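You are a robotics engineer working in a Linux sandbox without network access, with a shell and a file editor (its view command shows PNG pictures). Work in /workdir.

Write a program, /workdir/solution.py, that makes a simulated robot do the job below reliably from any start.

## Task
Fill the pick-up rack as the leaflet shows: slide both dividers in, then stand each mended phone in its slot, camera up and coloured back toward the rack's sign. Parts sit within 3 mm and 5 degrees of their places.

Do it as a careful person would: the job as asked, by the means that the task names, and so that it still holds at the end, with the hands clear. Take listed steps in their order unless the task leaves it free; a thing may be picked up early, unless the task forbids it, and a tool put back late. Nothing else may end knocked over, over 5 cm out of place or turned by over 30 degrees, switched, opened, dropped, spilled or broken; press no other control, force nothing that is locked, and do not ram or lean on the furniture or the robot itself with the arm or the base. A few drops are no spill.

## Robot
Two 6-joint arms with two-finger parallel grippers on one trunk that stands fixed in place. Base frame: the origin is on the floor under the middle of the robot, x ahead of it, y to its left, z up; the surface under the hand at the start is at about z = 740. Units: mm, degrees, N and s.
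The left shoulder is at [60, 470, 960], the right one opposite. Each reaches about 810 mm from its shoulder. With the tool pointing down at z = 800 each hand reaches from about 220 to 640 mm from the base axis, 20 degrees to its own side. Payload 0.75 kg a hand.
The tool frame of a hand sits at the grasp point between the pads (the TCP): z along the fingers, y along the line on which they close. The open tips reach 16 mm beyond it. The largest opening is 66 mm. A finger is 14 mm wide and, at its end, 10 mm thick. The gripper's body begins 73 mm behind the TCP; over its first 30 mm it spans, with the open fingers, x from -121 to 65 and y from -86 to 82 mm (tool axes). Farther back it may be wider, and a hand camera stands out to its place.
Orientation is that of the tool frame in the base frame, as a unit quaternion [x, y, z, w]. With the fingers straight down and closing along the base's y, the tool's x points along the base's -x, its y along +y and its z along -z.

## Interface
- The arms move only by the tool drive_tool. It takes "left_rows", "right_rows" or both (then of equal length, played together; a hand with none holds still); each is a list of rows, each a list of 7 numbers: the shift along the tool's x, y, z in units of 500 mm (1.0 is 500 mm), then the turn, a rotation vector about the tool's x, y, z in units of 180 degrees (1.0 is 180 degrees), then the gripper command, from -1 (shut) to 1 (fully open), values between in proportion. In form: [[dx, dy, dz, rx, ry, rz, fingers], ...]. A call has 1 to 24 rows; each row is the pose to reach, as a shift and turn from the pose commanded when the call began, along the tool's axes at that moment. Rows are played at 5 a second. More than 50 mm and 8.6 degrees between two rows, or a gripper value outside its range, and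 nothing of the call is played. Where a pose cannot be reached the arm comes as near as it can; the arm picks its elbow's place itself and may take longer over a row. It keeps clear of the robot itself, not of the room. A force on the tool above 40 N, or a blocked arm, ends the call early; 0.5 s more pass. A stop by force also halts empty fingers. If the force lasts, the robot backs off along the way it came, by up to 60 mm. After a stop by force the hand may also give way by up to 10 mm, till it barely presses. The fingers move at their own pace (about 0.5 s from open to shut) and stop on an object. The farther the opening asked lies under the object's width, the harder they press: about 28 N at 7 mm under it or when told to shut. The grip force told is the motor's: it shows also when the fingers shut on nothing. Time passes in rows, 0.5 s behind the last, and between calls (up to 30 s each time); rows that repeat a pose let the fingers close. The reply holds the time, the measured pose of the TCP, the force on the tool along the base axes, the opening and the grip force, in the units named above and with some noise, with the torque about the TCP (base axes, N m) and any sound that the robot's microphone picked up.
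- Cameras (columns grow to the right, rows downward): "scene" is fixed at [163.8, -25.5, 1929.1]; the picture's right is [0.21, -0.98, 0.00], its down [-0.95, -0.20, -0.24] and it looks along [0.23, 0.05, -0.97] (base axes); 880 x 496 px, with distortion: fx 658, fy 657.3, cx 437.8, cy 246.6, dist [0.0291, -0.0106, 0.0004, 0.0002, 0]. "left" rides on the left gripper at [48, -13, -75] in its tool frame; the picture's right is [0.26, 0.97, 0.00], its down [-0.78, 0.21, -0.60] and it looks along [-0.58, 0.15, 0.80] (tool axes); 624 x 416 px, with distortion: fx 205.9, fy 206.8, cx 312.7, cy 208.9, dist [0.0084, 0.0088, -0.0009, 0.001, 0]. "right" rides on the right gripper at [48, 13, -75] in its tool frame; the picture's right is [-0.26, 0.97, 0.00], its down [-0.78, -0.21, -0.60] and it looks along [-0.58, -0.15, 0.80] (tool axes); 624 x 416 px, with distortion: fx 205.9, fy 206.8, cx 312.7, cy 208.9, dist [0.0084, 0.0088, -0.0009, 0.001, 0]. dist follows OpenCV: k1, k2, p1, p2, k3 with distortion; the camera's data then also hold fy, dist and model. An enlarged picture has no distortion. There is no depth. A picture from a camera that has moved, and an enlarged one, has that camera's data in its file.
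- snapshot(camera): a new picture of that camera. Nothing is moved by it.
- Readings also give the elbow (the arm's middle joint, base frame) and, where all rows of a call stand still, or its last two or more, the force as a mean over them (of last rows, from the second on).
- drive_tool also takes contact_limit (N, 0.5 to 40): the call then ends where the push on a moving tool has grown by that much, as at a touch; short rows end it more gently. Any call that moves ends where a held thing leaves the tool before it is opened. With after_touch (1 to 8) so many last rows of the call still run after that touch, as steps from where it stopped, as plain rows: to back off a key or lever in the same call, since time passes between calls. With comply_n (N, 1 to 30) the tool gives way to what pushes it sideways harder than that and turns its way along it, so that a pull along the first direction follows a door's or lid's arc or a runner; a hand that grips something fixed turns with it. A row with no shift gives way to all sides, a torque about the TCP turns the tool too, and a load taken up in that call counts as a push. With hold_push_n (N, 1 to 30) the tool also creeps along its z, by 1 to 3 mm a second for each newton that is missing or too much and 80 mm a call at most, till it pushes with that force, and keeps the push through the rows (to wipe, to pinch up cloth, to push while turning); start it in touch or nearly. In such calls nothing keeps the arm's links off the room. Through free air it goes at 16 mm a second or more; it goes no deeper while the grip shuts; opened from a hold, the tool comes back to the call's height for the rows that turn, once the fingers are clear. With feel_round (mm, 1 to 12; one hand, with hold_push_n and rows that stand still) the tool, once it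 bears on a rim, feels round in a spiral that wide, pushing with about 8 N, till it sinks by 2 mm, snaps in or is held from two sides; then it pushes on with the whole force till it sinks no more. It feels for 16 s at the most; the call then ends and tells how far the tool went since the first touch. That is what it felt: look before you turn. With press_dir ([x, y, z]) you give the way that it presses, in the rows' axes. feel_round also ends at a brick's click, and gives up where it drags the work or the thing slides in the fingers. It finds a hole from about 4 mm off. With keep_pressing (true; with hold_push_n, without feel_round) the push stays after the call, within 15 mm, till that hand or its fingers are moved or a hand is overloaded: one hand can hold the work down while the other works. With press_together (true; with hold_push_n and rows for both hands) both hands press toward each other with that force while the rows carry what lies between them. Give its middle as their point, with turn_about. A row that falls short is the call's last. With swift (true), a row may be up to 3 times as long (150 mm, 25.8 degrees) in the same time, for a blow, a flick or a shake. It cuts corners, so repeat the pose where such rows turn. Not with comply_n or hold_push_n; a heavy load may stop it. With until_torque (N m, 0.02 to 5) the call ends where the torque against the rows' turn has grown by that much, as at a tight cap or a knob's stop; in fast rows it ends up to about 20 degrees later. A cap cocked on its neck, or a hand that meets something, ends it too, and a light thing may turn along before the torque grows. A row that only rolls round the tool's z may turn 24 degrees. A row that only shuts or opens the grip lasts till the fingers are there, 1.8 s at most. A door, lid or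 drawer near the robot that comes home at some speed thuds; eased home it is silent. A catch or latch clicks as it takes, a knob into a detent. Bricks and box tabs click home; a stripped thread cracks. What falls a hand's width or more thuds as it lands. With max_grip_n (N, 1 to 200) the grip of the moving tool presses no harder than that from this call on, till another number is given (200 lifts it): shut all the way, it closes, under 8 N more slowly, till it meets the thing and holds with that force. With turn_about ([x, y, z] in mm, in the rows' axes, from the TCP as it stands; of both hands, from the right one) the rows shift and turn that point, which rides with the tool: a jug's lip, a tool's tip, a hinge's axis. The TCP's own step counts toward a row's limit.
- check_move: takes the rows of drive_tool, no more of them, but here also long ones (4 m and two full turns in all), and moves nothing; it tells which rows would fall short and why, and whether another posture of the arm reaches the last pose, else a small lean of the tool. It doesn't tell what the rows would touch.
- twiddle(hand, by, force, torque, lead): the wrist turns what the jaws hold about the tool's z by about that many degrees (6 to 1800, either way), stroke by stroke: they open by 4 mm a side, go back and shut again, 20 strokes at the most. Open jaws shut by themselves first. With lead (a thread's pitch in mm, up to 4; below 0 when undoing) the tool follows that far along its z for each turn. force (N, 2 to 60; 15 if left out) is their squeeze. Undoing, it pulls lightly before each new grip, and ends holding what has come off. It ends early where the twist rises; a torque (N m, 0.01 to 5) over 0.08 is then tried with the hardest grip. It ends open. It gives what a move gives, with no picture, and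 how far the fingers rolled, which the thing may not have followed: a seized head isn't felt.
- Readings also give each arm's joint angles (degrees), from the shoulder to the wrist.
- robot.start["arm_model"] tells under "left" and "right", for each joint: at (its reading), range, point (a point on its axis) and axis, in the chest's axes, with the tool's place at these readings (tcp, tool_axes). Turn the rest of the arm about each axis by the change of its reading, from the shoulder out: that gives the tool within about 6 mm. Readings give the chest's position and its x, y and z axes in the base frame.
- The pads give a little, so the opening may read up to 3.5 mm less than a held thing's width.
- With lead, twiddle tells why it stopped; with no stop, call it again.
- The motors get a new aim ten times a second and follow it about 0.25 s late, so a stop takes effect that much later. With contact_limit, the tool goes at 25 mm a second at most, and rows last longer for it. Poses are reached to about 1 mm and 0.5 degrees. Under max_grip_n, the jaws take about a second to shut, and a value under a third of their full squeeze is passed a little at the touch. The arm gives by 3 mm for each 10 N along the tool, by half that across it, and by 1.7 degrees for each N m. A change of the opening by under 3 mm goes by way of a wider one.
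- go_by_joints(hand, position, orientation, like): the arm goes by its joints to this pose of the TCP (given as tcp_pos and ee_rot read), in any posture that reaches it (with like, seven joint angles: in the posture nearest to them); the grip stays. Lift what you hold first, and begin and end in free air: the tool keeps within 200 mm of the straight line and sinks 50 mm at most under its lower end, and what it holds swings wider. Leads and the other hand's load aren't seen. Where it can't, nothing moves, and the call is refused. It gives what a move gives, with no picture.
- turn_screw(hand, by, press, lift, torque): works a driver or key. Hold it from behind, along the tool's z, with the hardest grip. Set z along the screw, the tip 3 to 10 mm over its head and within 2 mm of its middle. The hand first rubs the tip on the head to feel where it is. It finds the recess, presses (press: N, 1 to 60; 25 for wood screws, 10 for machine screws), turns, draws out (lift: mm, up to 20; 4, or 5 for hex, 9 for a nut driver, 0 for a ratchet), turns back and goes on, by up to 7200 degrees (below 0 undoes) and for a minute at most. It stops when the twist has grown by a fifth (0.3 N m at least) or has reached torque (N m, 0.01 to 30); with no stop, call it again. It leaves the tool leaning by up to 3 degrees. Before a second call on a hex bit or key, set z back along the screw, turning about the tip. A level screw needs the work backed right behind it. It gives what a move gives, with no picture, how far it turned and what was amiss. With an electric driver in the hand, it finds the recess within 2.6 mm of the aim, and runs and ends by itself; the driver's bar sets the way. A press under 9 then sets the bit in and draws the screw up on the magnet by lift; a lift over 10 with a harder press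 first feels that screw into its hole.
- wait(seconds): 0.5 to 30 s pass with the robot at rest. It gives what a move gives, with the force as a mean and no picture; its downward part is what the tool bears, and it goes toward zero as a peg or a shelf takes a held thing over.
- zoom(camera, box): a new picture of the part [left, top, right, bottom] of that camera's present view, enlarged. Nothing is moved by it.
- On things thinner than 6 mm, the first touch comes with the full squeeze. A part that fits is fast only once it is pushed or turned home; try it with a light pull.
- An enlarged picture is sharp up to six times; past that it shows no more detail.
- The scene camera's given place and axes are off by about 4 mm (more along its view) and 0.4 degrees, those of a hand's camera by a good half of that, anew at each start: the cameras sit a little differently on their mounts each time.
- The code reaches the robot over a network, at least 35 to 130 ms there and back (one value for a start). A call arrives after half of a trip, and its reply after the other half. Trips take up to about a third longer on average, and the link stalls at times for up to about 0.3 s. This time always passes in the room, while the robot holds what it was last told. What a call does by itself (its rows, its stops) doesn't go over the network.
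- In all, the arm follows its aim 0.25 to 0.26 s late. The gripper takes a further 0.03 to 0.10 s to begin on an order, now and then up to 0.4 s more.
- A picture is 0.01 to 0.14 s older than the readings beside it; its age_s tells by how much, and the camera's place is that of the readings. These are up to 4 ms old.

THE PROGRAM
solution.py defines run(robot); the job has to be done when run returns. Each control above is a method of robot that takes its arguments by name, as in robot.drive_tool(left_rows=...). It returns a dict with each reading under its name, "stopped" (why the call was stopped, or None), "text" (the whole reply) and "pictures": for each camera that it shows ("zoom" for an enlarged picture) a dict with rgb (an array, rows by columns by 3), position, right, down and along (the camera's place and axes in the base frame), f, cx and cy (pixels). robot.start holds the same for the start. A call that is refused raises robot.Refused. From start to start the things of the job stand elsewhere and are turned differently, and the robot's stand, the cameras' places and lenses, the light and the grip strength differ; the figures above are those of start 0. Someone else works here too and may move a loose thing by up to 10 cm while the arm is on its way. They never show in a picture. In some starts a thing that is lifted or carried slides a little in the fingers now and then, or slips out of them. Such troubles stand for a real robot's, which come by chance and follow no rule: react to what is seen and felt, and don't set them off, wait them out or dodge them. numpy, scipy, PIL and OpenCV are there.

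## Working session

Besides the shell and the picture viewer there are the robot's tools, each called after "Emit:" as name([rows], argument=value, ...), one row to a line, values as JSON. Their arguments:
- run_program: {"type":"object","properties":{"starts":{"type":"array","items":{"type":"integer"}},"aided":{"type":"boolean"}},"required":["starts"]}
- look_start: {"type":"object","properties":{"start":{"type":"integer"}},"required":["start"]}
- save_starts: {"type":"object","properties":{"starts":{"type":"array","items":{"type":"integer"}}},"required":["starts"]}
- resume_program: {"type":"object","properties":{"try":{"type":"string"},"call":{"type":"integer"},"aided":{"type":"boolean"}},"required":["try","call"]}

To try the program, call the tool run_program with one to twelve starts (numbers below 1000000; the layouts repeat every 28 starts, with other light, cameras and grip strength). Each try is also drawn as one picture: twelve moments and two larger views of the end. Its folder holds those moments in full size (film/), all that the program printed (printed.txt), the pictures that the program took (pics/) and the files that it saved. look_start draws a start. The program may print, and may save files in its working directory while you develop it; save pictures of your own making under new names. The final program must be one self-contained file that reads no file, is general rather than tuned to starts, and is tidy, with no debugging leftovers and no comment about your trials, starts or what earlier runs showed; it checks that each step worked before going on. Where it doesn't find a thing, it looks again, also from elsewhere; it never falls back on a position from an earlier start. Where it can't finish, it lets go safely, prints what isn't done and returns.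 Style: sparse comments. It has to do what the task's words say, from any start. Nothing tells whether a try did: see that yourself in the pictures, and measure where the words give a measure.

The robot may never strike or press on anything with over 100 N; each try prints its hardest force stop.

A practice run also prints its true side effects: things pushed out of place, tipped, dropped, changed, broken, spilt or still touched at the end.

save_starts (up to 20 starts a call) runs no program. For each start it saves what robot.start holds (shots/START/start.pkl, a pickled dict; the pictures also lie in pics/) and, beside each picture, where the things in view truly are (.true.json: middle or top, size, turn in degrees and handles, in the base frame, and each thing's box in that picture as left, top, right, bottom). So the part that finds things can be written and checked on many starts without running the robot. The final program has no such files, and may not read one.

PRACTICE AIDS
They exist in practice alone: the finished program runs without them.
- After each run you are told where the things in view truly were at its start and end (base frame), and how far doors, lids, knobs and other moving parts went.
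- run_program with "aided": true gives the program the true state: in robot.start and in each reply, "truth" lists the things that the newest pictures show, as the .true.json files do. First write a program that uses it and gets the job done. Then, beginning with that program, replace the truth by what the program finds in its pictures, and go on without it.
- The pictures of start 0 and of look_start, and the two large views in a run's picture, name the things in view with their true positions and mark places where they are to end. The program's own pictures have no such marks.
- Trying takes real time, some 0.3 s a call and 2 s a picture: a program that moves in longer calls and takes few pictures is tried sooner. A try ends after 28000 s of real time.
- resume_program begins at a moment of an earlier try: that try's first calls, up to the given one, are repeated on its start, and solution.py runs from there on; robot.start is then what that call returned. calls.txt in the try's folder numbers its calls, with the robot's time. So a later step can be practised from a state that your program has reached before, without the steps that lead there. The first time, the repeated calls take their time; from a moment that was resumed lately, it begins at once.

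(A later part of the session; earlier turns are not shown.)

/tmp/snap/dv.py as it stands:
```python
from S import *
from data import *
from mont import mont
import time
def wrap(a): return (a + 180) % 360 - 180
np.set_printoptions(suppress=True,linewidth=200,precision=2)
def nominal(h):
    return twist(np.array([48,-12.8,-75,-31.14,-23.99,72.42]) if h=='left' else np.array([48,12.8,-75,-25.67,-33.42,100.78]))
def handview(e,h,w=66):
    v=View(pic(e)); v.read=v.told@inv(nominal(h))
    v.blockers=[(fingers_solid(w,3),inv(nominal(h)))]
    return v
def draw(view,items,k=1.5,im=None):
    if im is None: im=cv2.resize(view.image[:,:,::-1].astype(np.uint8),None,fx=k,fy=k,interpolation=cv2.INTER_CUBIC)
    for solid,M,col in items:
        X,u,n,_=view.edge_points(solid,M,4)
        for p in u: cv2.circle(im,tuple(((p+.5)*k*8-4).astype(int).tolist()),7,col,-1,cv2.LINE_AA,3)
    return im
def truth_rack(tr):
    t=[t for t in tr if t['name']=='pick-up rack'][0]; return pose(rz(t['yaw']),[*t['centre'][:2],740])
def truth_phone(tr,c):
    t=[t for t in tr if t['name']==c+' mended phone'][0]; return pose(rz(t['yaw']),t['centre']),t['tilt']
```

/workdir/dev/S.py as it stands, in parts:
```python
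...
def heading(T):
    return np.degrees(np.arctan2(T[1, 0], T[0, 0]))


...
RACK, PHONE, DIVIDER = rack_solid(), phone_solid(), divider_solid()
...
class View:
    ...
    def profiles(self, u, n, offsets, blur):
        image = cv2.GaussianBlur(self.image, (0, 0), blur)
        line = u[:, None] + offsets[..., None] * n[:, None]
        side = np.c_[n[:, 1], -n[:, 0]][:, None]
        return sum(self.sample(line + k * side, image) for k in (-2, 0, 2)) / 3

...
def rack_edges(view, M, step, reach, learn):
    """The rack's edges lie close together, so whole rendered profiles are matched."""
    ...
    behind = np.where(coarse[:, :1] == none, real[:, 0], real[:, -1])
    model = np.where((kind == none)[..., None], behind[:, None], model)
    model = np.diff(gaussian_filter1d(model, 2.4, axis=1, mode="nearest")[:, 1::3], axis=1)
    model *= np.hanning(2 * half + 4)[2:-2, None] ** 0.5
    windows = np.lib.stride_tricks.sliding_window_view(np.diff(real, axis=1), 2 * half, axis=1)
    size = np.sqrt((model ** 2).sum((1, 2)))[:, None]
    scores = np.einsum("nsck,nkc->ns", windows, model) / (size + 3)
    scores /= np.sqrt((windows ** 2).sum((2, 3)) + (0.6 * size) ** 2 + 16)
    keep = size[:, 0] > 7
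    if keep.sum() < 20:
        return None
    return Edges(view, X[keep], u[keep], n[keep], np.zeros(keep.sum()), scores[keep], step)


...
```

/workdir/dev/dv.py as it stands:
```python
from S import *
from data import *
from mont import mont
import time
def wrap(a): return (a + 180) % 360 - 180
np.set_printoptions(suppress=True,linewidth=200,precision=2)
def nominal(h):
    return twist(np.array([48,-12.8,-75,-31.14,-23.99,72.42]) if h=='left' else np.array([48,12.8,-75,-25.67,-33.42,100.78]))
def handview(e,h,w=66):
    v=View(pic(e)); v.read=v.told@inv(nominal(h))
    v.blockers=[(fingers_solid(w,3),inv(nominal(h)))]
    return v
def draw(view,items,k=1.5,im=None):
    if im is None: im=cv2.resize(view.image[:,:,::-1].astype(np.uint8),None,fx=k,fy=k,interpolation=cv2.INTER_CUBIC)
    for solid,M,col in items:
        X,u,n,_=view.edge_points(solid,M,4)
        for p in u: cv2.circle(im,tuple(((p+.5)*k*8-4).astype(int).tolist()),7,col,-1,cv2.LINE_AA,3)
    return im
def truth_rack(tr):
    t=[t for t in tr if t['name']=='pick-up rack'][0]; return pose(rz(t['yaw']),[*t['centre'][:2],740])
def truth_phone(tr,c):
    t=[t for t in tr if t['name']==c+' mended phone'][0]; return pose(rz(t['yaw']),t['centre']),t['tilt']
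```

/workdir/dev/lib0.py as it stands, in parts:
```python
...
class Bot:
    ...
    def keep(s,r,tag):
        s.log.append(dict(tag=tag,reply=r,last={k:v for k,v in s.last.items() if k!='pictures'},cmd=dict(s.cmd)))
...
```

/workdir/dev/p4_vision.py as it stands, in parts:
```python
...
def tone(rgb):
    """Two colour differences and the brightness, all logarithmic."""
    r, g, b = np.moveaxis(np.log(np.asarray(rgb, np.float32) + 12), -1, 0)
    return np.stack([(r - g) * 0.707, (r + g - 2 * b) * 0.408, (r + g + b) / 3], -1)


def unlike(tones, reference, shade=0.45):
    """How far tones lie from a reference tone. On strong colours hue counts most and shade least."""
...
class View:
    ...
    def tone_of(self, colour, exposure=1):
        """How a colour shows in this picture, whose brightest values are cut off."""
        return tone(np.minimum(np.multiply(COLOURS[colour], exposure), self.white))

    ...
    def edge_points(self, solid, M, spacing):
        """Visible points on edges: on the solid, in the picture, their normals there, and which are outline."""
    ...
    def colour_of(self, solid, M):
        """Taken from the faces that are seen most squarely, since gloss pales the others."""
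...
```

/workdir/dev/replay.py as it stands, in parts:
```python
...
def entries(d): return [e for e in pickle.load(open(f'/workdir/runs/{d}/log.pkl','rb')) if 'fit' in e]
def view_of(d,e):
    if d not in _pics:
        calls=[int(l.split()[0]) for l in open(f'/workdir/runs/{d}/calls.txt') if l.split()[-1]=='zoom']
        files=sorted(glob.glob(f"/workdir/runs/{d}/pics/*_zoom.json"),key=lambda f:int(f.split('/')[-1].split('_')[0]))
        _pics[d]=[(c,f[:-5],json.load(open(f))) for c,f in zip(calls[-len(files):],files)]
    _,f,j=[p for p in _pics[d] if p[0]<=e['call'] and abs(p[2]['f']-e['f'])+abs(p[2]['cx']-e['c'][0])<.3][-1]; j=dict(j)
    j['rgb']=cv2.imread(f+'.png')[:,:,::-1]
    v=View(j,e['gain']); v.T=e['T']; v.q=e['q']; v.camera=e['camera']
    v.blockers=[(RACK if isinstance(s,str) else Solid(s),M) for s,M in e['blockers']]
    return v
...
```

View /workdir/pics/m.png

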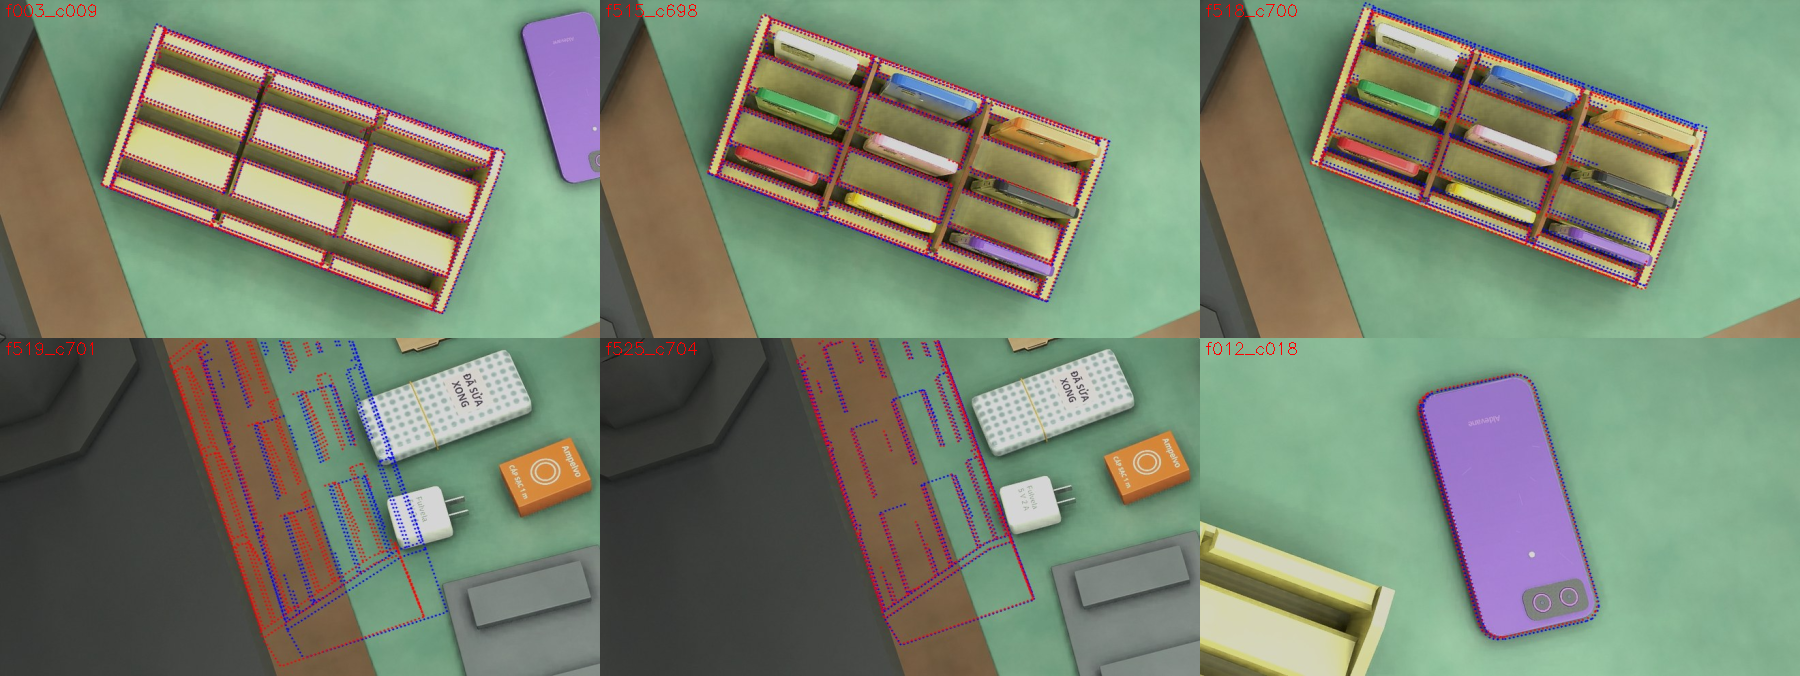

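```bash
cd /workdir/dev; cat > t122.py <<'E'
from replay import *
import sys, os
rows=[]
for d in sys.argv[1:]:
    E=[e for e in entries(d) if e['kind']=='R' and e['camera']=='scene' and e['fit'][1]>0.3]
    if len(E)>40: E=E[:22]+E[22::len(E)//14]
    for e in E:
        try: v=view_of(d,e)
        except Exception: continue
        M=e['fit'][0]; T=v.T@M
        c=v.colour_of(RACK,M); far=float(unlike(tone(c),v.tone_of('rack')))
        X,u,n,_=v.edge_points(RACK,M,7)
        rows.append((d,e['n'],round(e['fit'][1],2),int(e['fit'][3]),round(e['fit'][3]/max(len(X),1),2),round(far,1),len(e['blockers']),T[:2,3].round(),round(heading(T))))
pickle.dump(rows,open('/tmp/rk%d.pkl'%os.getpid(),'wb'))
E
rm -f /tmp/rk*.pkl; R=$(ls ../runs | grep -E '^(028|032|033)_' | grep -v 028_start2[034]); A=$(echo $R | tr ' ' '\n' | awk 'NR%2'); B=$(echo $R | tr ' ' '\n' | awk 'NR%2==0'); (OMP_NUM_THREADS=1 timeout 400 python3 t122.py $A & OMP_NUM_THREADS=1 timeout 400 python3 t122.py $B; wait); python3 - <<'E'
import pickle,glob,numpy as np
rows=sum((pickle.load(open(f,'rb')) for f in glob.glob('/tmp/rk*.pkl')),[])
ok=[r for r in rows if r[0]!='033_start2809']
print(len(ok)); print('lowest q'); [print(r) for r in sorted(ok,key=lambda r:r[2])[:22]]
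good=[r for r in ok if r[2]>0.55]
print('lowest share'); [print(r) for r in sorted(good,key=lambda r:r[4])[:4]]
print('worst colour'); [print(r) for r in sorted(good,key=lambda r:-r[5])[:5]]
print('2809'); [print(r[1:]) for r in rows if r[0]=='033_start2809']
E
for d in ../runs/0{27,28,32,33}_*; do echo -n "$(basename $d):$(grep -c -E '^(Trying|Leaving)' $d/dbg.txt)$(tail -1 $d/dbg.txt | grep -q filled || echo F) "; done
```

```text
446
lowest q
('028_start18', 2, np.float64(0.32), 1307, np.float64(0.97), 0.4, 2, array([ 527., -223.]), -30)
('033_start27', 1, np.float64(0.34), 1730, np.float64(0.93), 0.4, 2, array([ 568., -443.]), 18)
('033_start2807', 1, np.float64(0.41), 1225, np.float64(0.96), 0.4, 2, array([ 541., -205.]), 175)
('032_start97', 2, np.float64(0.44), 1276, np.float64(0.99), 0.3, 2, array([ 436., -273.]), 180)
('032_start44', 2, np.float64(0.61), 1308, np.float64(0.93), 0.1, 2, array([ 398., -356.]), -60)
('033_start2807', 31, np.float64(0.62), 1150, np.float64(0.99), 0.4, 3, array([ 530., -207.]), -5)
('033_start2807', 42, np.float64(0.62), 1150, np.float64(0.98), 0.4, 2, array([ 529., -206.]), -5)
('028_start17', 55, np.float64(0.63), 1573, np.float64(0.97), 0.2, 2, array([ 556., -210.]), 149)
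('028_start17', 121, np.float64(0.63), 1173, np.float64(0.81), 0.2, 5, array([ 556., -210.]), 149)
('033_start2807', 3, np.float64(0.63), 1139, np.float64(0.98), 0.4, 2, array([ 536., -206.]), -5)
('033_start2807', 20, np.float64(0.63), 1137, np.float64(0.98), 0.4, 3, array([ 536., -206.]), -5)
('028_start17', 159, np.float64(0.64), 1095, np.float64(0.78), 0.3, 6, array([ 556., -210.]), 149)
('033_start2807', 2, np.float64(0.64), 1220, np.float64(0.98), 0.4, 2, array([ 536., -206.]), -5)
('028_start17', 195, np.float64(0.65), 1013, np.float64(0.75), 0.2, 7, array([ 556., -210.]), 149)
('033_start2801', 159, np.float64(0.65), 1138, np.float64(0.83), 0.3, 6, array([ 517., -254.]), -63)
('033_start2807', 111, np.float64(0.65), 788, np.float64(0.77), 0.2, 6, array([ 529., -206.]), -5)
('028_start25', 225, np.float64(0.65), 926, np.float64(0.78), 0.1, 7, array([ 555., -340.]), -46)
('033_start2804', 515, np.float64(0.65), 525, np.float64(0.66), 0.6, 13, array([ 539., -393.]), 24)
('028_start22', 302, np.float64(0.66), 1139, np.float64(0.85), 0.3, 8, array([ 388., -226.]), 101)
('033_start2801', 147, np.float64(0.66), 1141, np.float64(0.84), 0.3, 6, array([ 517., -254.]), -63)
('028_start21', 650, np.float64(0.66), 510, np.float64(0.72), 0.3, 13, array([ 521., -338.]), 7)
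('028_start25', 315, np.float64(0.66), 820, np.float64(0.72), 0.1, 9, array([ 555., -340.]), -46)
lowest share
('028_start14', 531, np.float64(0.73), 613, np.float64(0.54), 0.3, 13, array([ 552., -270.]), -114)
('033_start2807', 462, np.float64(0.81), 480, np.float64(0.55), 0.2, 13, array([ 529., -206.]), -5)
('033_start2804', 155, np.float64(0.67), 470, np.float64(0.55), 0.6, 6, array([ 539., -394.]), 24)
('028_start19', 104, np.float64(0.82), 794, np.float64(0.56), 0.5, 5, array([ 445., -374.]), 162)
worst colour
('032_start24', 2, np.float64(0.71), 1742, np.float64(0.99), 2.4, 2, array([ 484., -299.]), -92)
('032_start24', 57, np.float64(0.73), 2353, np.float64(1.0), 2.4, 2, array([ 492., -301.]), -70)
('032_start24', 3, np.float64(0.7), 1647, np.float64(0.97), 2.3, 2, array([ 484., -299.]), -92)
('032_start24', 20, np.float64(0.7), 1648, np.float64(0.97), 2.3, 3, array([ 484., -299.]), -92)
('032_start24', 40, np.float64(0.7), 1674, np.float64(0.98), 2.3, 2, array([ 479., -300.]), -92)
2809
(2, np.float64(0.7), 1757, np.float64(0.99), 0.6, 2, array([ 400., -391.]), -41)
(3, np.float64(0.7), 1790, np.float64(1.0), 0.6, 2, array([ 400., -391.]), -41)
(27, np.float64(0.7), 1790, np.float64(1.0), 0.6, 2, array([ 400., -391.]), -41)
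(36, np.float64(0.7), 1774, np.float64(1.0), 0.6, 2, array([ 395., -397.]), -41)
(47, np.float64(0.7), 1780, np.float64(1.0), 0.6, 2, array([ 394., -397.]), -41)
(125, np.float64(0.69), 1508, np.float64(0.89), 0.2, 5, array([ 394., -397.]), -41)
(171, np.float64(0.7), 1210, np.float64(0.77), 0.1, 6, array([ 393., -397.]), -41)
(207, np.float64(0.7), 1169, np.float64(0.76), 0.1, 7, array([ 393., -397.]), -41)
(247, np.float64(0.7), 1115, np.float64(0.74), 0.1, 8, array([ 394., -397.]), -41)
(286, np.float64(0.66), 1152, np.float64(0.79), 0.1, 9, array([ 394., -397.]), -41)
(334, np.float64(0.63), 1168, np.float64(0.82), 0.1, 10, array([ 393., -397.]), -41)
(395, np.float64(0.64), 1130, np.float64(0.77), 0.1, 11, array([ 394., -397.]), -41)
(446, np.float64(0.63), 1120, np.float64(0.79), 0.2, 12, array([ 394., -397.]), -41)
(458, np.float64(0.57), 1167, np.float64(0.83), 0.2, 12, array([ 394., -397.]), -41)
(459, np.float64(0.57), 1163, np.float64(0.83), 0.2, 12, array([ 393., -397.]), -41)
(515, np.float64(0.54), 1087, np.float64(0.78), 0.2, 13, array([ 394., -397.]), -41)
(516, np.float64(0.54), 1082, np.float64(0.78), 0.2, 13, array([ 394., -397.]), -41)
(518, np.float64(0.55), 956, np.float64(0.78), 0.2, 13, array([ 394., -397.]), -41)
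(519, np.float64(0.57), 270, np.float64(0.25), 1.2, 13, array([239., 332.]), -90)
(520, np.float64(0.49), 311, np.float64(0.33), 1.2, 13, array([245., 332.]), 90)
(532, np.float64(0.54), 1120, np.float64(0.83), 0.2, 13, array([ 394., -397.]), -41)
(533, np.float64(0.3), 207, np.float64(0.27), 4.5, 13, array([ 735., -210.]), 92)
(535, np.float64(0.57), 269, np.float64(0.25), 1.2, 13, array([239., 332.]), -90)
(735, np.float64(0.49), 309, np.float64(0.33), 1.1, 13, array([245., 332.]), 90)
(1381, np.float64(0.5), 305, np.float64(0.32), 1.1, 12, array([245., 334.]), 90)
(1773, np.float64(0.49), 310, np.float64(0.32), 1.1, 12, array([245., 334.]), 90)
(2282, np.float64(0.53), 1159, np.float64(0.84), 0.2, 12, array([ 394., -397.]), -41)
(2773, np.float64(0.51), 1107, np.float64(0.82), 0.2, 10, array([ 394., -397.]), -41)
(3196, np.float64(0.58), 270, np.float64(0.24), 1.2, 10, array([239., 335.]), -90)
(3972, np.float64(0.47), 326, np.float64(0.32), 1.2, 9, array([245., 331.]), 90)
(4877, np.float64(0.47), 323, np.float64(0.32), 1.2, 9, array([245., 332.]), 90)
(5710, np.float64(0.45), 1174, np.float64(0.79), 0.4, 9, array([ 353., -451.]), -59)
(6174, np.float64(0.51), 308, np.float64(0.26), 1.2, 9, array([239., 329.]), -90)
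(6828, np.float64(0.41), 1180, np.float64(0.81), 0.4, 9, array([ 353., -450.]), -59)
(7671, np.float64(0.41), 1182, np.float64(0.81), 0.4, 9, array([ 354., -450.]), -59)
(8460, np.float64(0.48), 325, np.float64(0.31), 1.1, 9, array([245., 329.]), 90)
027_start56:7 027_start57:0 027_start59:1 027_start60:2 027_start62:0 027_start63:4 027_start64:0 027_start65:0 027_start67:1 027_start68:8 027_start69:0 027_start86:2 028_start14:0 028_start15:0 028_start16:0 028_start17:0 028_start18:0 028_start19:1 028_start20:54F 028_start21:4 028_start22:6 028_start23:18F 028_start24:110F 028_start25:0 032_start20:0 032_start23:8 032_start24:5 032_start44:1 032_start97:0 033_start26:1 033_start27:0 033_start2800:3 033_start2801:0 033_start2802:2 033_start2803:1 033_start2804:0 033_start2805:0 033_start2806:1 033_start2807:0 033_start2808:3 033_start2809:186F 
```

```bash
cd /workdir/dev; mkdir -p old/v13; cp p*_*.py old/v13/; cat > t123.py <<'E'
from replay import *
import S, sys, inspect
g=S.__dict__
src=inspect.getsource(S.rack_edges).replace("    keep = size[:, 0] > 7\n","    keep = size[:, 0] > 7\n    global SHARE; SHARE=keep.mean()\n")
exec(src,g)
rows=[]
for d in sys.argv[1:]:
    E=[e for e in entries(d) if e['kind']=='R' and e['fit'][1]>0.36][:110]
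    for e in E[::2] if d!='033_start2809' else E:
        try: v=view_of(d,e)
        except Exception: continue
        if S.rack_edges(v,e['fit'][0],1,3,True) is None: continue
        rows.append((d,e['n'],e['camera'],round(float(e['fit'][1]),2),int(e['fit'][3]),round(float(g['SHARE']),2)))
for cam in 'scene','right':
    r=sorted([r for r in rows if r[2]==cam],key=lambda r:r[5]); print(cam,len(r),np.percentile([x[5] for x in r],[5,25,50])); [print('  ',x) for x in r[:(16 if cam=='scene' and '033_start2809' in sys.argv else 7)]]
E
(OMP_NUM_THREADS=1 timeout 300 python3 t123.py 033_start2809 033_start2804 032_start24 028_start14 > /tmp/a1.txt 2>&1 & OMP_NUM_THREADS=1 timeout 300 python3 t123.py 033_start2807 033_start2800 033_start27 028_start17 028_start19 032_start23 > /tmp/a2.txt 2>&1; wait); cat /tmp/a1.txt /tmp/a2.txt
cat > t124.py <<'E'
from replay import *
d='033_start2809'
e=[e for e in entries(d) if e['n']==12][0]; v=view_of(d,e); M=e['fit'][0]
X,u,n,rim=v.edge_points(PHONE,M,6)
for k in 5,45,90,130:
    print(k,rim[k]); print(v.profiles(u[k:k+1],n[k:k+1],np.arange(-12,13,1.5)[None],0.6)[0].T.round().astype(int))
print(v.f,v.size)
E
python3 t124.py
```

```text
scene 80 [0.32 0.42 0.84]
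   ('033_start2809', 535, 'scene', 0.57, 269, 0.31)
   ('033_start2809', 672, 'scene', 0.58, 268, 0.31)
   ('033_start2809', 519, 'scene', 0.57, 270, 0.32)
   ('033_start2809', 550, 'scene', 0.58, 271, 0.32)
   ('033_start2809', 565, 'scene', 0.58, 275, 0.32)
   ('033_start2809', 582, 'scene', 0.57, 273, 0.32)
   ('033_start2809', 597, 'scene', 0.58, 270, 0.32)
   ('033_start2809', 612, 'scene', 0.58, 271, 0.32)
   ('033_start2809', 627, 'scene', 0.58, 265, 0.32)
   ('033_start2809', 640, 'scene', 0.57, 274, 0.32)
   ('033_start2809', 657, 'scene', 0.57, 272, 0.32)
   ('033_start2809', 687, 'scene', 0.57, 271, 0.32)
   ('033_start2809', 673, 'scene', 0.5, 303, 0.41)
   ('033_start2809', 520, 'scene', 0.49, 311, 0.42)
   ('033_start2809', 536, 'scene', 0.49, 310, 0.42)
   ('033_start2809', 551, 'scene', 0.49, 312, 0.42)
right 146 [0.81 0.95 0.99]
   ('033_start2809', 604, 'right', 0.37, 110, 0.48)
   ('033_start2809', 650, 'right', 0.38, 130, 0.59)
   ('033_start2809', 368, 'right', 0.6, 149, 0.72)
   ('033_start2809', 369, 'right', 0.69, 134, 0.74)
   ('033_start2809', 372, 'right', 0.67, 146, 0.74)
   ('033_start2809', 224, 'right', 0.67, 396, 0.79)
   ('033_start2809', 361, 'right', 0.68, 165, 0.79)
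scene 57 [0.8  0.88 0.93]
   ('028_start19', 104, 'scene', 0.82, 794, 0.62)
   ('028_start19', 20, 'scene', 0.82, 1418, 0.75)
   ('028_start19', 1, 'scene', 0.83, 1416, 0.79)
   ('028_start19', 29, 'scene', 0.81, 1464, 0.8)
   ('028_start19', 320, 'scene', 0.76, 794, 0.8)
   ('028_start19', 341, 'scene', 0.76, 784, 0.8)
   ('033_start27', 533, 'scene', 0.79, 713, 0.81)
right 193 [0.81 0.92 0.98]
   ('033_start27', 147, 'right', 0.69, 390, 0.67)
   ('033_start2807', 80, 'right', 0.51, 448, 0.71)
   ('028_start17', 22, 'right', 0.83, 735, 0.78)
   ('033_start27', 451, 'right', 0.81, 602, 0.79)
   ('032_start23', 24, 'right', 0.81, 742, 0.79)
   ('033_start2807', 83, 'right', 0.49, 504, 0.8)
   ('033_start2807', 134, 'right', 0.8, 932, 0.8)
5 True
[[166 166 167 165 165 155 129 114 112 114 118 119 123 125 126 127 128]
 [130 130 130 130 135 142 145 149 150 154 158 160 163 167 168 169 171]
 [211 211 211 209 205 187 151 129 125 127 130 131 134 137 138 139 141]]
45 True
[[153 154 154 153 151 151 123 103  99  99 102 104 106 108 110 112 115]
 [119 119 119 118 119 131 132 138 141 143 146 147 150 153 155 157 160]
 [199 200 200 199 196 189 153 123 115 116 118 120 122 124 126 128 129]]
90 True
[[158 157 151 162 120  57  53  44  50  54  57  70  80  88  96 102 106]
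 [121 121 117 129  95  48  54  52  65  75  82  98 111 121 131 138 142]
 [204 203 194 198 152  85  72  61  61  62  66  80  90  98 107 113 116]]
130 False
[[162 162 162 163 162 160 168 170 109  56  54  46  50  53  59  69  80]
 [125 125 125 125 124 125 137 140  86  48  55  53  64  74  83  97 111]
 [208 208 207 208 207 204 205 200 142  84  73  62  61  62  67  78  90]]
3011.2 [880 497]
```

```bash
cd /workdir/dev; ls; wc -l p[0-9]_*.py; cat ed.py; cat mk.sh
```

```text
S.py
S_old.py
a.txt
an2.py
an2b.py
an3.py
b.txt
ba0.py
ba1.py
c67.pkl
cal1.py
cal2.py
cal4.pkl
cal5.pkl
cols.pkl
data.py
dbg.py
dv.py
e1.py
e10.py
e11.py
e12.py
e13.py
e14.py
e15.py
e16.py
e17.py
e2.py
e3.py
e4.py
e5.py
e6.py
e7.py
e8.py
e9.py
ed.py
endchk.py
fake.py
held.pkl
lag76.pkl
lagdata.py
lib0.py
mk.sh
mont.py
old
overview_colours.pkl
p1_geom.py
p2_things.py
p3_arm.py
p4_vision.py
p5_scene.py
p6_control.py
p7_plan.py
p8_bench.py
p9_job.py
ph5.pkl
r033.txt
r54.pkl
r59.pkl
r67_a.pkl
r67_b.pkl
r67_base.pkl
r95.pkl
r98.pkl
r99.pkl
rackcases.pkl
replay.py
reviews.pkl
reviews_sil.pkl
rp.pkl
rp.py
slant.pkl
synth.py
t1.py
t10.py
t100.py
t101.py
t102.py
t103.py
t104.py
t11.py
t110.py
t111.py
t112.py
t113.py
t114.py
t115.py
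t116.py
t117.py
t118.py
t119.py
t12.py
t120.py
t121.py
t122.py
t123.py
t124.py
t13.py
t14.py
t15.py
t16.py
t17.py
t18.py
t19.py
t2.py
t20.py
t21.py
t22.py
t23.py
t24.py
t25.py
t26.py
t27.py
t28.py
t29.py
t3.py
t30.py
t31.py
t32.py
t33.py
t34.py
t35.py
t36.py
t37.py
t4.py
t40.pkl
t40.py
t41.pkl
t41.py
t42.py
t5.py
t50.py
t51.py
t52.py
t53.py
t54.py
t55.py
t56.py
t57.py
t58.py
t59.py
t6.py
t60.py
t61.py
t62.py
t63.py
t64.py
t65.py
t66.py
t67.py
t68.py
t69.py
t7.py
t70.py
t71.py
t72.py
t73.py
t74.py
t75.py
t76.py
t77.py
t78.py
t79.py
t8.py
t80.py
t81.py
t82.py
t83.py
t84.py
t85.py
t86.py
t9.py
t90.py
t91.py
t92.py
t93.py
t94.py
t95.py
t96.py
t97.py
t98.py
t99.py
top.py
v.sh
vis0.py
x1.py
x2.py
x3.py
x4.py
x5.py
x6.py
x7.py
x8.py
   153 p1_geom.py
    58 p2_things.py
    76 p3_arm.py
   344 p4_vision.py
    95 p5_scene.py
   288 p6_control.py
   204 p7_plan.py
   321 p8_bench.py
   881 p9_job.py
  2420 total
def sub(f, a, b, n=1):
    s=open(f).read(); assert s.count(a)==n, (f,a[:70],s.count(a)); open(f,'w').write(s.replace(a,b))
def cut(f, start, end, new):
    s=open(f).read(); assert s.count(start)==1,(start,s.count(start)); i=s.index(start); j=s.index(end,i+1) if end else len(s); open(f,'w').write(s[:i]+new+s[j:])
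cd /workdir/dev; cat p[0-9]_*.py > S.py
if [ -n "$1" ]; then cat S.py dbg.py $( [ "$1" != job ] && echo $1 ) > ../solution.py; fi
```

```bash
cd /workdir/dev; cat p8_bench.py
```

```text
# ---------------------------------------------------------------- what stands where

PRINTER = Solid([box(-53, 53, -58, 58, 0, 74)])
STAND, TWIN_GAP = Solid([box(-7, 7, -37, 37, -4, 16)]), 39.5
PLATFORM = box(-300, 215, -750, 750, 0, 850)
ROUGH, FAIR, FINE = np.array([[4, 4, 5, 7, 7, 4], [2, 2, 5, 6, 6, 1.5], [1, 1, 1, 1.5, 1.5, 0.7]], float)
AT_REST, FLAT = np.array([[1, 1, 0.3, 0.05, 0.05, 0.4], [2, 2, 2, 0.4, 0.4, 1.5]])
MAT, CLUTTER = TABLE + 11, TABLE + 21
NUDGED, STANDING, UPRIGHT = np.array([[8, 8, 1, 1, 1, 4], [4, 5, 3, 0.3, 2.5, 2], [4, 4, 5, 0.7, 1.4, 2.4]])
AROUND = np.vstack([lattice(box(*sides, 0, 0), 4) for sides in (
    (-37, 37, -70, -70), (-37, 37, 70, 70), (-37, -37, -70, 70), (37, 37, -70, 70))])


def laid_flat(T):
    return pose(rot(np.degrees(np.cross(T[:3, 2], [0, 0, np.sign(T[2, 2])]))) @ T[:3, :3], T[:3, 3])


class Thing:
    def __init__(self, name, solid, colour, place=None):
        self.name, self.solid, self.colour, self.place = name, solid, colour, place
        self.pose = self.doubt = self.home = self.seat = None
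        self.misses, self.blanks, self.end = [], [], 0.0
        self.checked = self.sought = self.fetched = False
        self.block = box(*np.c_[solid.points.min(0), solid.points.max(0)].ravel())
        self.hull_points = lattice(self.block, 20)
        if solid is not PHONE:
            self.block = solid.points[ConvexHull(solid.points).vertices]

    def expect(self, T, doubt=FINE):
        self.pose, self.doubt = T, doubt

    def points(self):
        return apply(self.pose, self.block)

    def weigh_ends(self, evidence):
        """Adds to the evidence that a phone's lenses lie at its +y end, and turns its frame if they do not."""
        turn = pose(rz(180 * (self.end + evidence < 0)))
        self.pose, self.end = self.pose @ turn, abs(self.end + evidence)
        return turn

    def miss_costs(self, T):
        """Counts against tool poses that are like those which failed."""
        distances = [np.linalg.norm((T - miss)[:, :3, 2:] * [30, 1], axis=(1, 2)) for miss in self.misses]
        return sum(9 * np.exp(-distance / 20) for distance in distances)

    def error(self):
        """How far it stands from its place, in mm and degrees."""
        middle = shift(*self.block.mean(0))
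        return apart(self.seat @ middle, self.place @ middle)

    def in_place(self, distance=3.0, angle=5.0):
        return self.checked and self.error()[0] < distance and self.error()[1] < angle


class Bench:
    def __init__(self, rig):
        self.rig, self.calibration = rig, rig.calibration
        self.rack = Thing("rack", RACK, "rack")
        self.dividers = [Thing(f"{which} divider", DIVIDER, "divider", shift(x, 0, GROOVE_FLOOR))
                         for which, x in (("left", -GROOVE_X), ("right", GROOVE_X))]
        self.rows = [[Thing(f"{colour} phone", PHONE, colour, pose(rx(90), (x, y, floor + 62.5)))
                      for colour, x in zip(colours, SLOT_X)]
                     for colours, y, floor in zip(LEAFLET, SLOT_Y, SLOT_FLOORS)]
        self.phones = sum(self.rows, [])
        self.things = [self.rack] + self.phones + self.dividers
        self.fixtures, self.edge, self.ground = [], AREA[0, :2], MAT

    def holder(self, thing):
        return next((arm for arm in self.rig.arms.values() if arm.load is thing), None)

    def loose(self, thing):
        return thing.seat is None and not self.holder(thing)

    def racked(self, thing):
        return thing is self.rack or thing.seat is not None

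    def resting(self, *but):
        return [t for t in self.things if t.pose is not None and t not in but and not self.holder(t)]

    def riders(self, thing):
        return [t for t in self.things if thing is self.rack and t.seat is not None]

    def extent(self, thing):
        return np.vstack([apply(t.pose, t.hull_points) for t in [thing] + self.riders(thing)])

    def world(self, arms=(), but=(), floor=TABLE + 40, filled=False):
        """Everything in the way, these arms included, with the rack as it is or filled. The floor covers clutter."""
        pieces = [box(200, 1100, -900, 1200, 0, floor), PLATFORM] + self.fixtures
        if filled and self.rack.pose is not None:
            pieces += [apply(self.rack.pose @ thing.place, thing.block) for thing in self.phones + self.dividers]
        for thing in self.resting(*but):
            if thing is self.rack and floor <= TABLE:
                pieces += [apply(thing.pose, piece) for piece in RACK.corners]
            elif thing.points()[:, 2].max() > floor:
                pieces.append(thing.points())
        for arm in arms:
            pieces += arm_pieces(arm)
            if arm.load and arm.load not in but:
                pieces.append(apply(arm.load_pose(), arm.load.block))
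        return Solid(pieces)

    def zoom(self, camera, points, margin=12):
        """An enlarged picture in which the arms are known to hide things."""
        view = self.rig.zoom(camera, points, margin)
        for arm in self.rig.arms.values():
            if arm.side != camera:
                view.blockers.append((Solid(arm_pieces(arm)), inv(view.T)))
        return view

    def fit(self, thing, view, T, root):
        M, own = inv(view.T) @ T, view.blockers
        u = view.project(apply(T, thing.block))
        view.blockers = list(own)
        for other in self.things:
            where = T @ other.seat if other in self.riders(thing) else other.pose
            if self.holder(other):
                where = self.holder(other).load_pose()
            if other is not thing and where is not None:
                v = view.project(apply(where, other.block))
                if (v.max(0) > u.min(0)).all() and (v.min(0) < u.max(0)).all():
                    view.blockers.append((other.solid, inv(view.T) @ where))
        if thing.solid is DIVIDER and self.loose(thing):
            view.blockers.append((STAND, M))
        fit = fit_rack(view, M, root) if thing is self.rack else \
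            fit_outline(view, thing.solid, M, root, COLOURS[thing.colour])
        if thing.solid is DIVIDER or thing.solid is PHONE and aspect(fit.M) > -0.6:
            fit = fit._replace(quality=fit.quality / self.off_colour(thing, view, fit.M))
        view.blockers = own
        return fit

    def off_colour(self, thing, view, M):
        """1 for a fitting colour, else more. Each enlarged picture has its own exposure and may wash a phone out."""
        seen, exposures = tone(view.colour_of(thing.solid, M)), (1, 1.2, 1.45, 1.75) if thing.solid is PHONE else [1]
        far = min(unlike(seen, view.tone_of(thing.colour, exposure)) for exposure in exposures)
        return max(1, far / (2.2 if self.loose(thing) else 4))

    def measure(self, thing, view):
        """Fits a thing at rest near where it is believed to be, and failing that a little way off or lying level."""
        T = levelled(thing.pose) if thing is self.rack else thing.pose
        doubts = (np.eye(4), thing.doubt), (inv(T) @ view.T, self.calibration.doubt(view))
        fit = self.fit(thing, view, T, spread(*doubts))
        nudge = np.eye(4), NUDGED
        if self.racked(thing):
            nudge = inv(T) @ self.rack.pose, NUDGED * [1, 1, 0, 0, 0, 1]
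        guesses = [(T, spread(*doubts, nudge))]
        if thing.solid is PHONE and self.loose(thing):
            guesses.insert(0, (laid_flat(T), spread((np.eye(4), [3, 3, 4, 0.5, 0.5, 2]), doubts[1])))
        for guess in guesses:
            if fit.quality < (0.62 if thing is self.rack else 0.76):
                other = self.fit(thing, view, *guess)
                fit = other if other.quality > max(fit.quality + 0.07, 0.6) else fit
        return fit

    def note(self, thing, view, fit):
        thing.pose = view.T @ fit.M
        if self.racked(thing):
            self.rack.expect(thing.pose if thing is self.rack else thing.pose @ inv(thing.seat), AT_REST)
            for each in self.riders(self.rack):
                each.pose = self.rack.pose @ each.seat
        elif thing.solid is DIVIDER:
            # In its stand a divider's foot is level.
            level = pose(rx(-np.degrees(np.arcsin(thing.pose[2, 1]))))
            thing.pose = thing.pose @ shift(z=80) @ level @ shift(z=-80)
            thing.doubt = STANDING * (1 if view.camera == "scene" else 0.5)
        elif view.camera != "scene":
            thing.doubt = FINE
        else:
            # From afar a phone's height and tilt hardly show. With bare table all round it, it lies flat.
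            flat = (self.ground_under(apply(thing.pose, AROUND)) == TABLE).mean() > 0.95
            ray = thing.pose[:3, 3] - view.T[:3, 3]
            thing.pose[:3, 3] = view.T[:3, 3] + ray * ((TABLE + 4 if flat else LEVEL - 2) - view.T[2, 3]) / ray[2]
            if flat:
                thing.expect(laid_flat(thing.pose), FLAT)

    def from_above(self, thing):
        view = self.zoom("scene", self.extent(thing), 10)
        fit = self.measure(thing, view)
        if fit.quality < 0.48:
            raise Trouble(f"the {thing.name} is not where it was")
        return view, fit

    def free(self, top, *but):
        """Where on the table no other known thing shows."""
        taken = np.zeros(top.seen.shape, np.float32)
        for points in self.fixtures + [t.points() for t in self.resting(*but)]:
            taken += top.shape(points)
        return (cv2.dilate(taken, np.ones((3, 3))) == 0) & top.seen

    def on_table(self, top, margin=0):
        return (top.points[..., :2] > self.edge - margin).all(2)

    def survey_ground(self, top):
        """How high things may stand on the table, judged by colour: not at all on green, and little on dark grey."""
        a, b, light = np.moveaxis(top.tones, -1, 0)
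        bare = top.seen & (a < -0.1) & (abs(b) < 0.3) | ~self.on_table(top)
        other = top.seen & ~bare & ((np.hypot(a, b) > 0.13) | (light > 5.15))
        other = cv2.morphologyEx(np.uint8(other), cv2.MORPH_OPEN, np.ones((4, 4)))
        self.ground = np.where(bare, TABLE, np.where(other, CLUTTER, np.where(top.seen, MAT, self.ground)))

    def ground_under(self, points, reach=0):
        ground = maximum_filter(self.ground, 2 * round(reach / CELL) + 1)
        cells = np.clip(np.rint((points[..., :2] - AREA[0, :2]) / CELL).astype(int), 0, np.array(ground.shape) - 1)
        return ground[cells[..., 0], cells[..., 1]]

    def survey_table(self, top):
        """Finds the table's edges and the leaflets that lean at its back."""
        green = top.likeness("table") > 0.4
        self.edge = top.points[np.argmax(green.sum(1) > 60), np.argmax(green.sum(0) > 25), :2]
        self.survey_ground(top)
        paper = (top.likeness("white") > 0.3) & self.on_table(top, -10) & self.free(top)
        count, labels = cv2.connectedComponents(paper.astype(np.uint8))
        for P in (top.points[labels == k, :2] for k in range(1, count)):
            if P[:, 0].max() > 760 and np.ptp(P[:, 1]) > 140:
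                # Only the sheet's foot is on the table: the straight front edge of what shows.
                turns = [rz(angle)[:2, :2] for angle in range(-16, 17, 2)]
                R, foot = max(((R, Q[Q[:, 0] < Q[:, 0].min() + 15]) for R, Q in zip(turns, P @ turns)),
                              key=lambda option: len(option[1]))
                (x, right), left = foot.min(0), foot[:, 1].max()
                sheet = [(x + back, y, TABLE + up) for back, up in ((0, 0), (110, 280), (250, 0))
                         for y in (right - 10, left + 10)]
                self.fixtures.append(np.array(sheet) @ block_diag(R.T, 1))

    def survey_printer(self, top):
        likeness = np.maximum(top.likeness("printer"), 0.5 * top.likeness("white")) * self.free(top)
        score, T = top.match(likeness * self.on_table(top), PRINTER.points, [shift(z=TABLE)], 1)[0]
        if score > 0.22:
            fit = fit_outline(top.view, PRINTER, inv(top.view.T) @ T, np.diag([9, 9, 0.1, 0.1, 0.1, 4]),
                              COLOURS["printer"])
            self.fixtures.append(apply(top.view.T @ fit.M, PRINTER.points * 1.04) if fit.quality > 0.5 else
                                 apply(T, PRINTER.points * 1.12))

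    def likely_poses(self, thing, top, face_down, hints):
        """Yields poses on the table at which a thing may be, each with an enlarged picture."""
        riders, divider = self.riders(thing), thing.solid is DIVIDER
        twins = [t for t in self.resting(thing) if divider and t.solid is DIVIDER and self.loose(t)]
        for T in [*hints, *(twin.pose @ shift(x) for twin in twins for x in (-TWIN_GAP, TWIN_GAP))]:
            yield T, self.zoom(top.view.camera, apply(T, thing.block), 10)
        height = {RACK: TABLE, PHONE: LEVEL, DIVIDER: TABLE + 4}[thing.solid]
        colours = ["screen"] if face_down else [t.colour for t in [thing] + riders]
        points = np.vstack([thing.block] + [apply(t.seat, t.block) for t in riders])
        likeness = top.likeness(*colours) * self.free(top, thing, *riders)
        likeness *= self.on_table(top, 75 if thing is self.rack else 15)
        if divider:
            likeness = cv2.dilate(likeness, np.ones((3, 3)))
        turns = stances(height, 8, 360 if riders or divider else 180, ry(180 * face_down))
        for score, T in top.match(likeness, points, turns, 10 if divider else 4):
            if score > 0.05:
                close = TopView(self.zoom(top.view.camera, apply(T, points), 10))
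                likeness = close.likeness(*colours) * self.free(close, thing, *riders)
                turns = [pose(rz(a) @ T[:3, :3], (0, 0, height)) for a in range(-12, 13, 3)]
                yield close.match(likeness, points, turns, 1, T[:2, 3])[0][1], close.view

    def merit(self, thing, top, view, fit):
        """How much a fit looks like the thing itself, and not like print, a mat or what was mistaken for it before."""
        merit, T = fit.quality, view.T @ fit.M
        if thing.solid is PHONE:
            merit *= plainness(view, fit.M) ** 0.5
        if thing.solid is PHONE and aspect(fit.M) > 0:
            # Only in the overview are the colours steady enough to tell one phone from another.
            seen = tone(top.view.colour_of(PHONE, inv(top.view.T) @ T))
            far = {phone: unlike(seen, top.view.tone_of(phone.colour)) for phone in self.phones}
            merit /= max(1, far[thing] / 2.2, 0.7 + 3 * (far[thing] - min(far.values())))
            merit *= 1 if abs(camera_end(view, fit.M)) > 1 else 0.8
        if view.camera == "scene":
            merit *= 0.7 ** sum(apart(blank, T)[0] < 20 for blank in thing.blanks)
        return merit

    def find(self, thing, top, least=0.5, face_down=False, hints=()):
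        """Searches the table for a thing and checks the likely places in enlarged pictures."""
        phone, best = thing.solid is PHONE, (least - 0.05 * bool(self.riders(thing)), None, None)
        enough = 0.58 if thing is self.rack else 0.72
        for T, view in self.likely_poses(thing, top, face_down, hints):
            for variant in [shift(y=y) for y in (0, 13, -13)] if phone else [pose(rz(0)), pose(rz(180))]:
                fit = self.fit(thing, view, T @ variant, np.diag(ROUGH if phone else UPRIGHT))
                best = max(best, (self.merit(thing, top, view, fit), view, fit), key=lambda b: b[0])
                if phone and (best[0] > enough or fit.quality < 0.25):
                    break
            if best[1] and best[0] > enough:
                break
        _, view, fit = best
        if view is None:
            return False
        thing.doubt, thing.end = FAIR, 0.0
        self.note(thing, view, fit)
        if phone:
            thing.weigh_ends(camera_end(view, fit.M))
        return True

    def overview(self, camera="scene"):
        return TopView(self.zoom(camera, lattice(AREA, 60), 0))

    def survey_rack(self):
        """Measures the rack from above, where it was or wherever it is now. Returns the picture, if it is seen."""
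        for search in False, True:
            if self.find(self.rack, self.overview()) if search else self.rack.pose is not None:
                view = self.zoom("scene", self.extent(self.rack), 10)
                fit = self.measure(self.rack, view)
                if fit.quality > 0.55:
                    self.note(self.rack, view, fit)
                    return view
        return None

    def survey(self):
        """Finds the rack and all that lies loose, from the scene camera. What an arm hides is taken to stay put."""
        if not self.fixtures:
            self.rig.gain = self.rig.gain * self.overview().white_balance()
        top = self.overview()
        loose = [t for t in self.phones + self.dividers if self.loose(t)]
        loose = [t for t in loose if t.pose is None or not top.view.hidden(apply(inv(top.view.T), t.points())).any()]
        hints = {t: [t.pose] if t.pose is not None and t.pose[2, 3] < CLUTTER + 10 else [] for t in loose}
        for thing in loose:
            thing.expect(None)
        self.fixtures = []
        self.survey_rack()
        self.survey_table(top)
        for least, thing in product((0.7, 0.5), loose):
            if thing.pose is None:
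                self.find(thing, top, least, hints=hints[thing])
        self.survey_printer(top)
```

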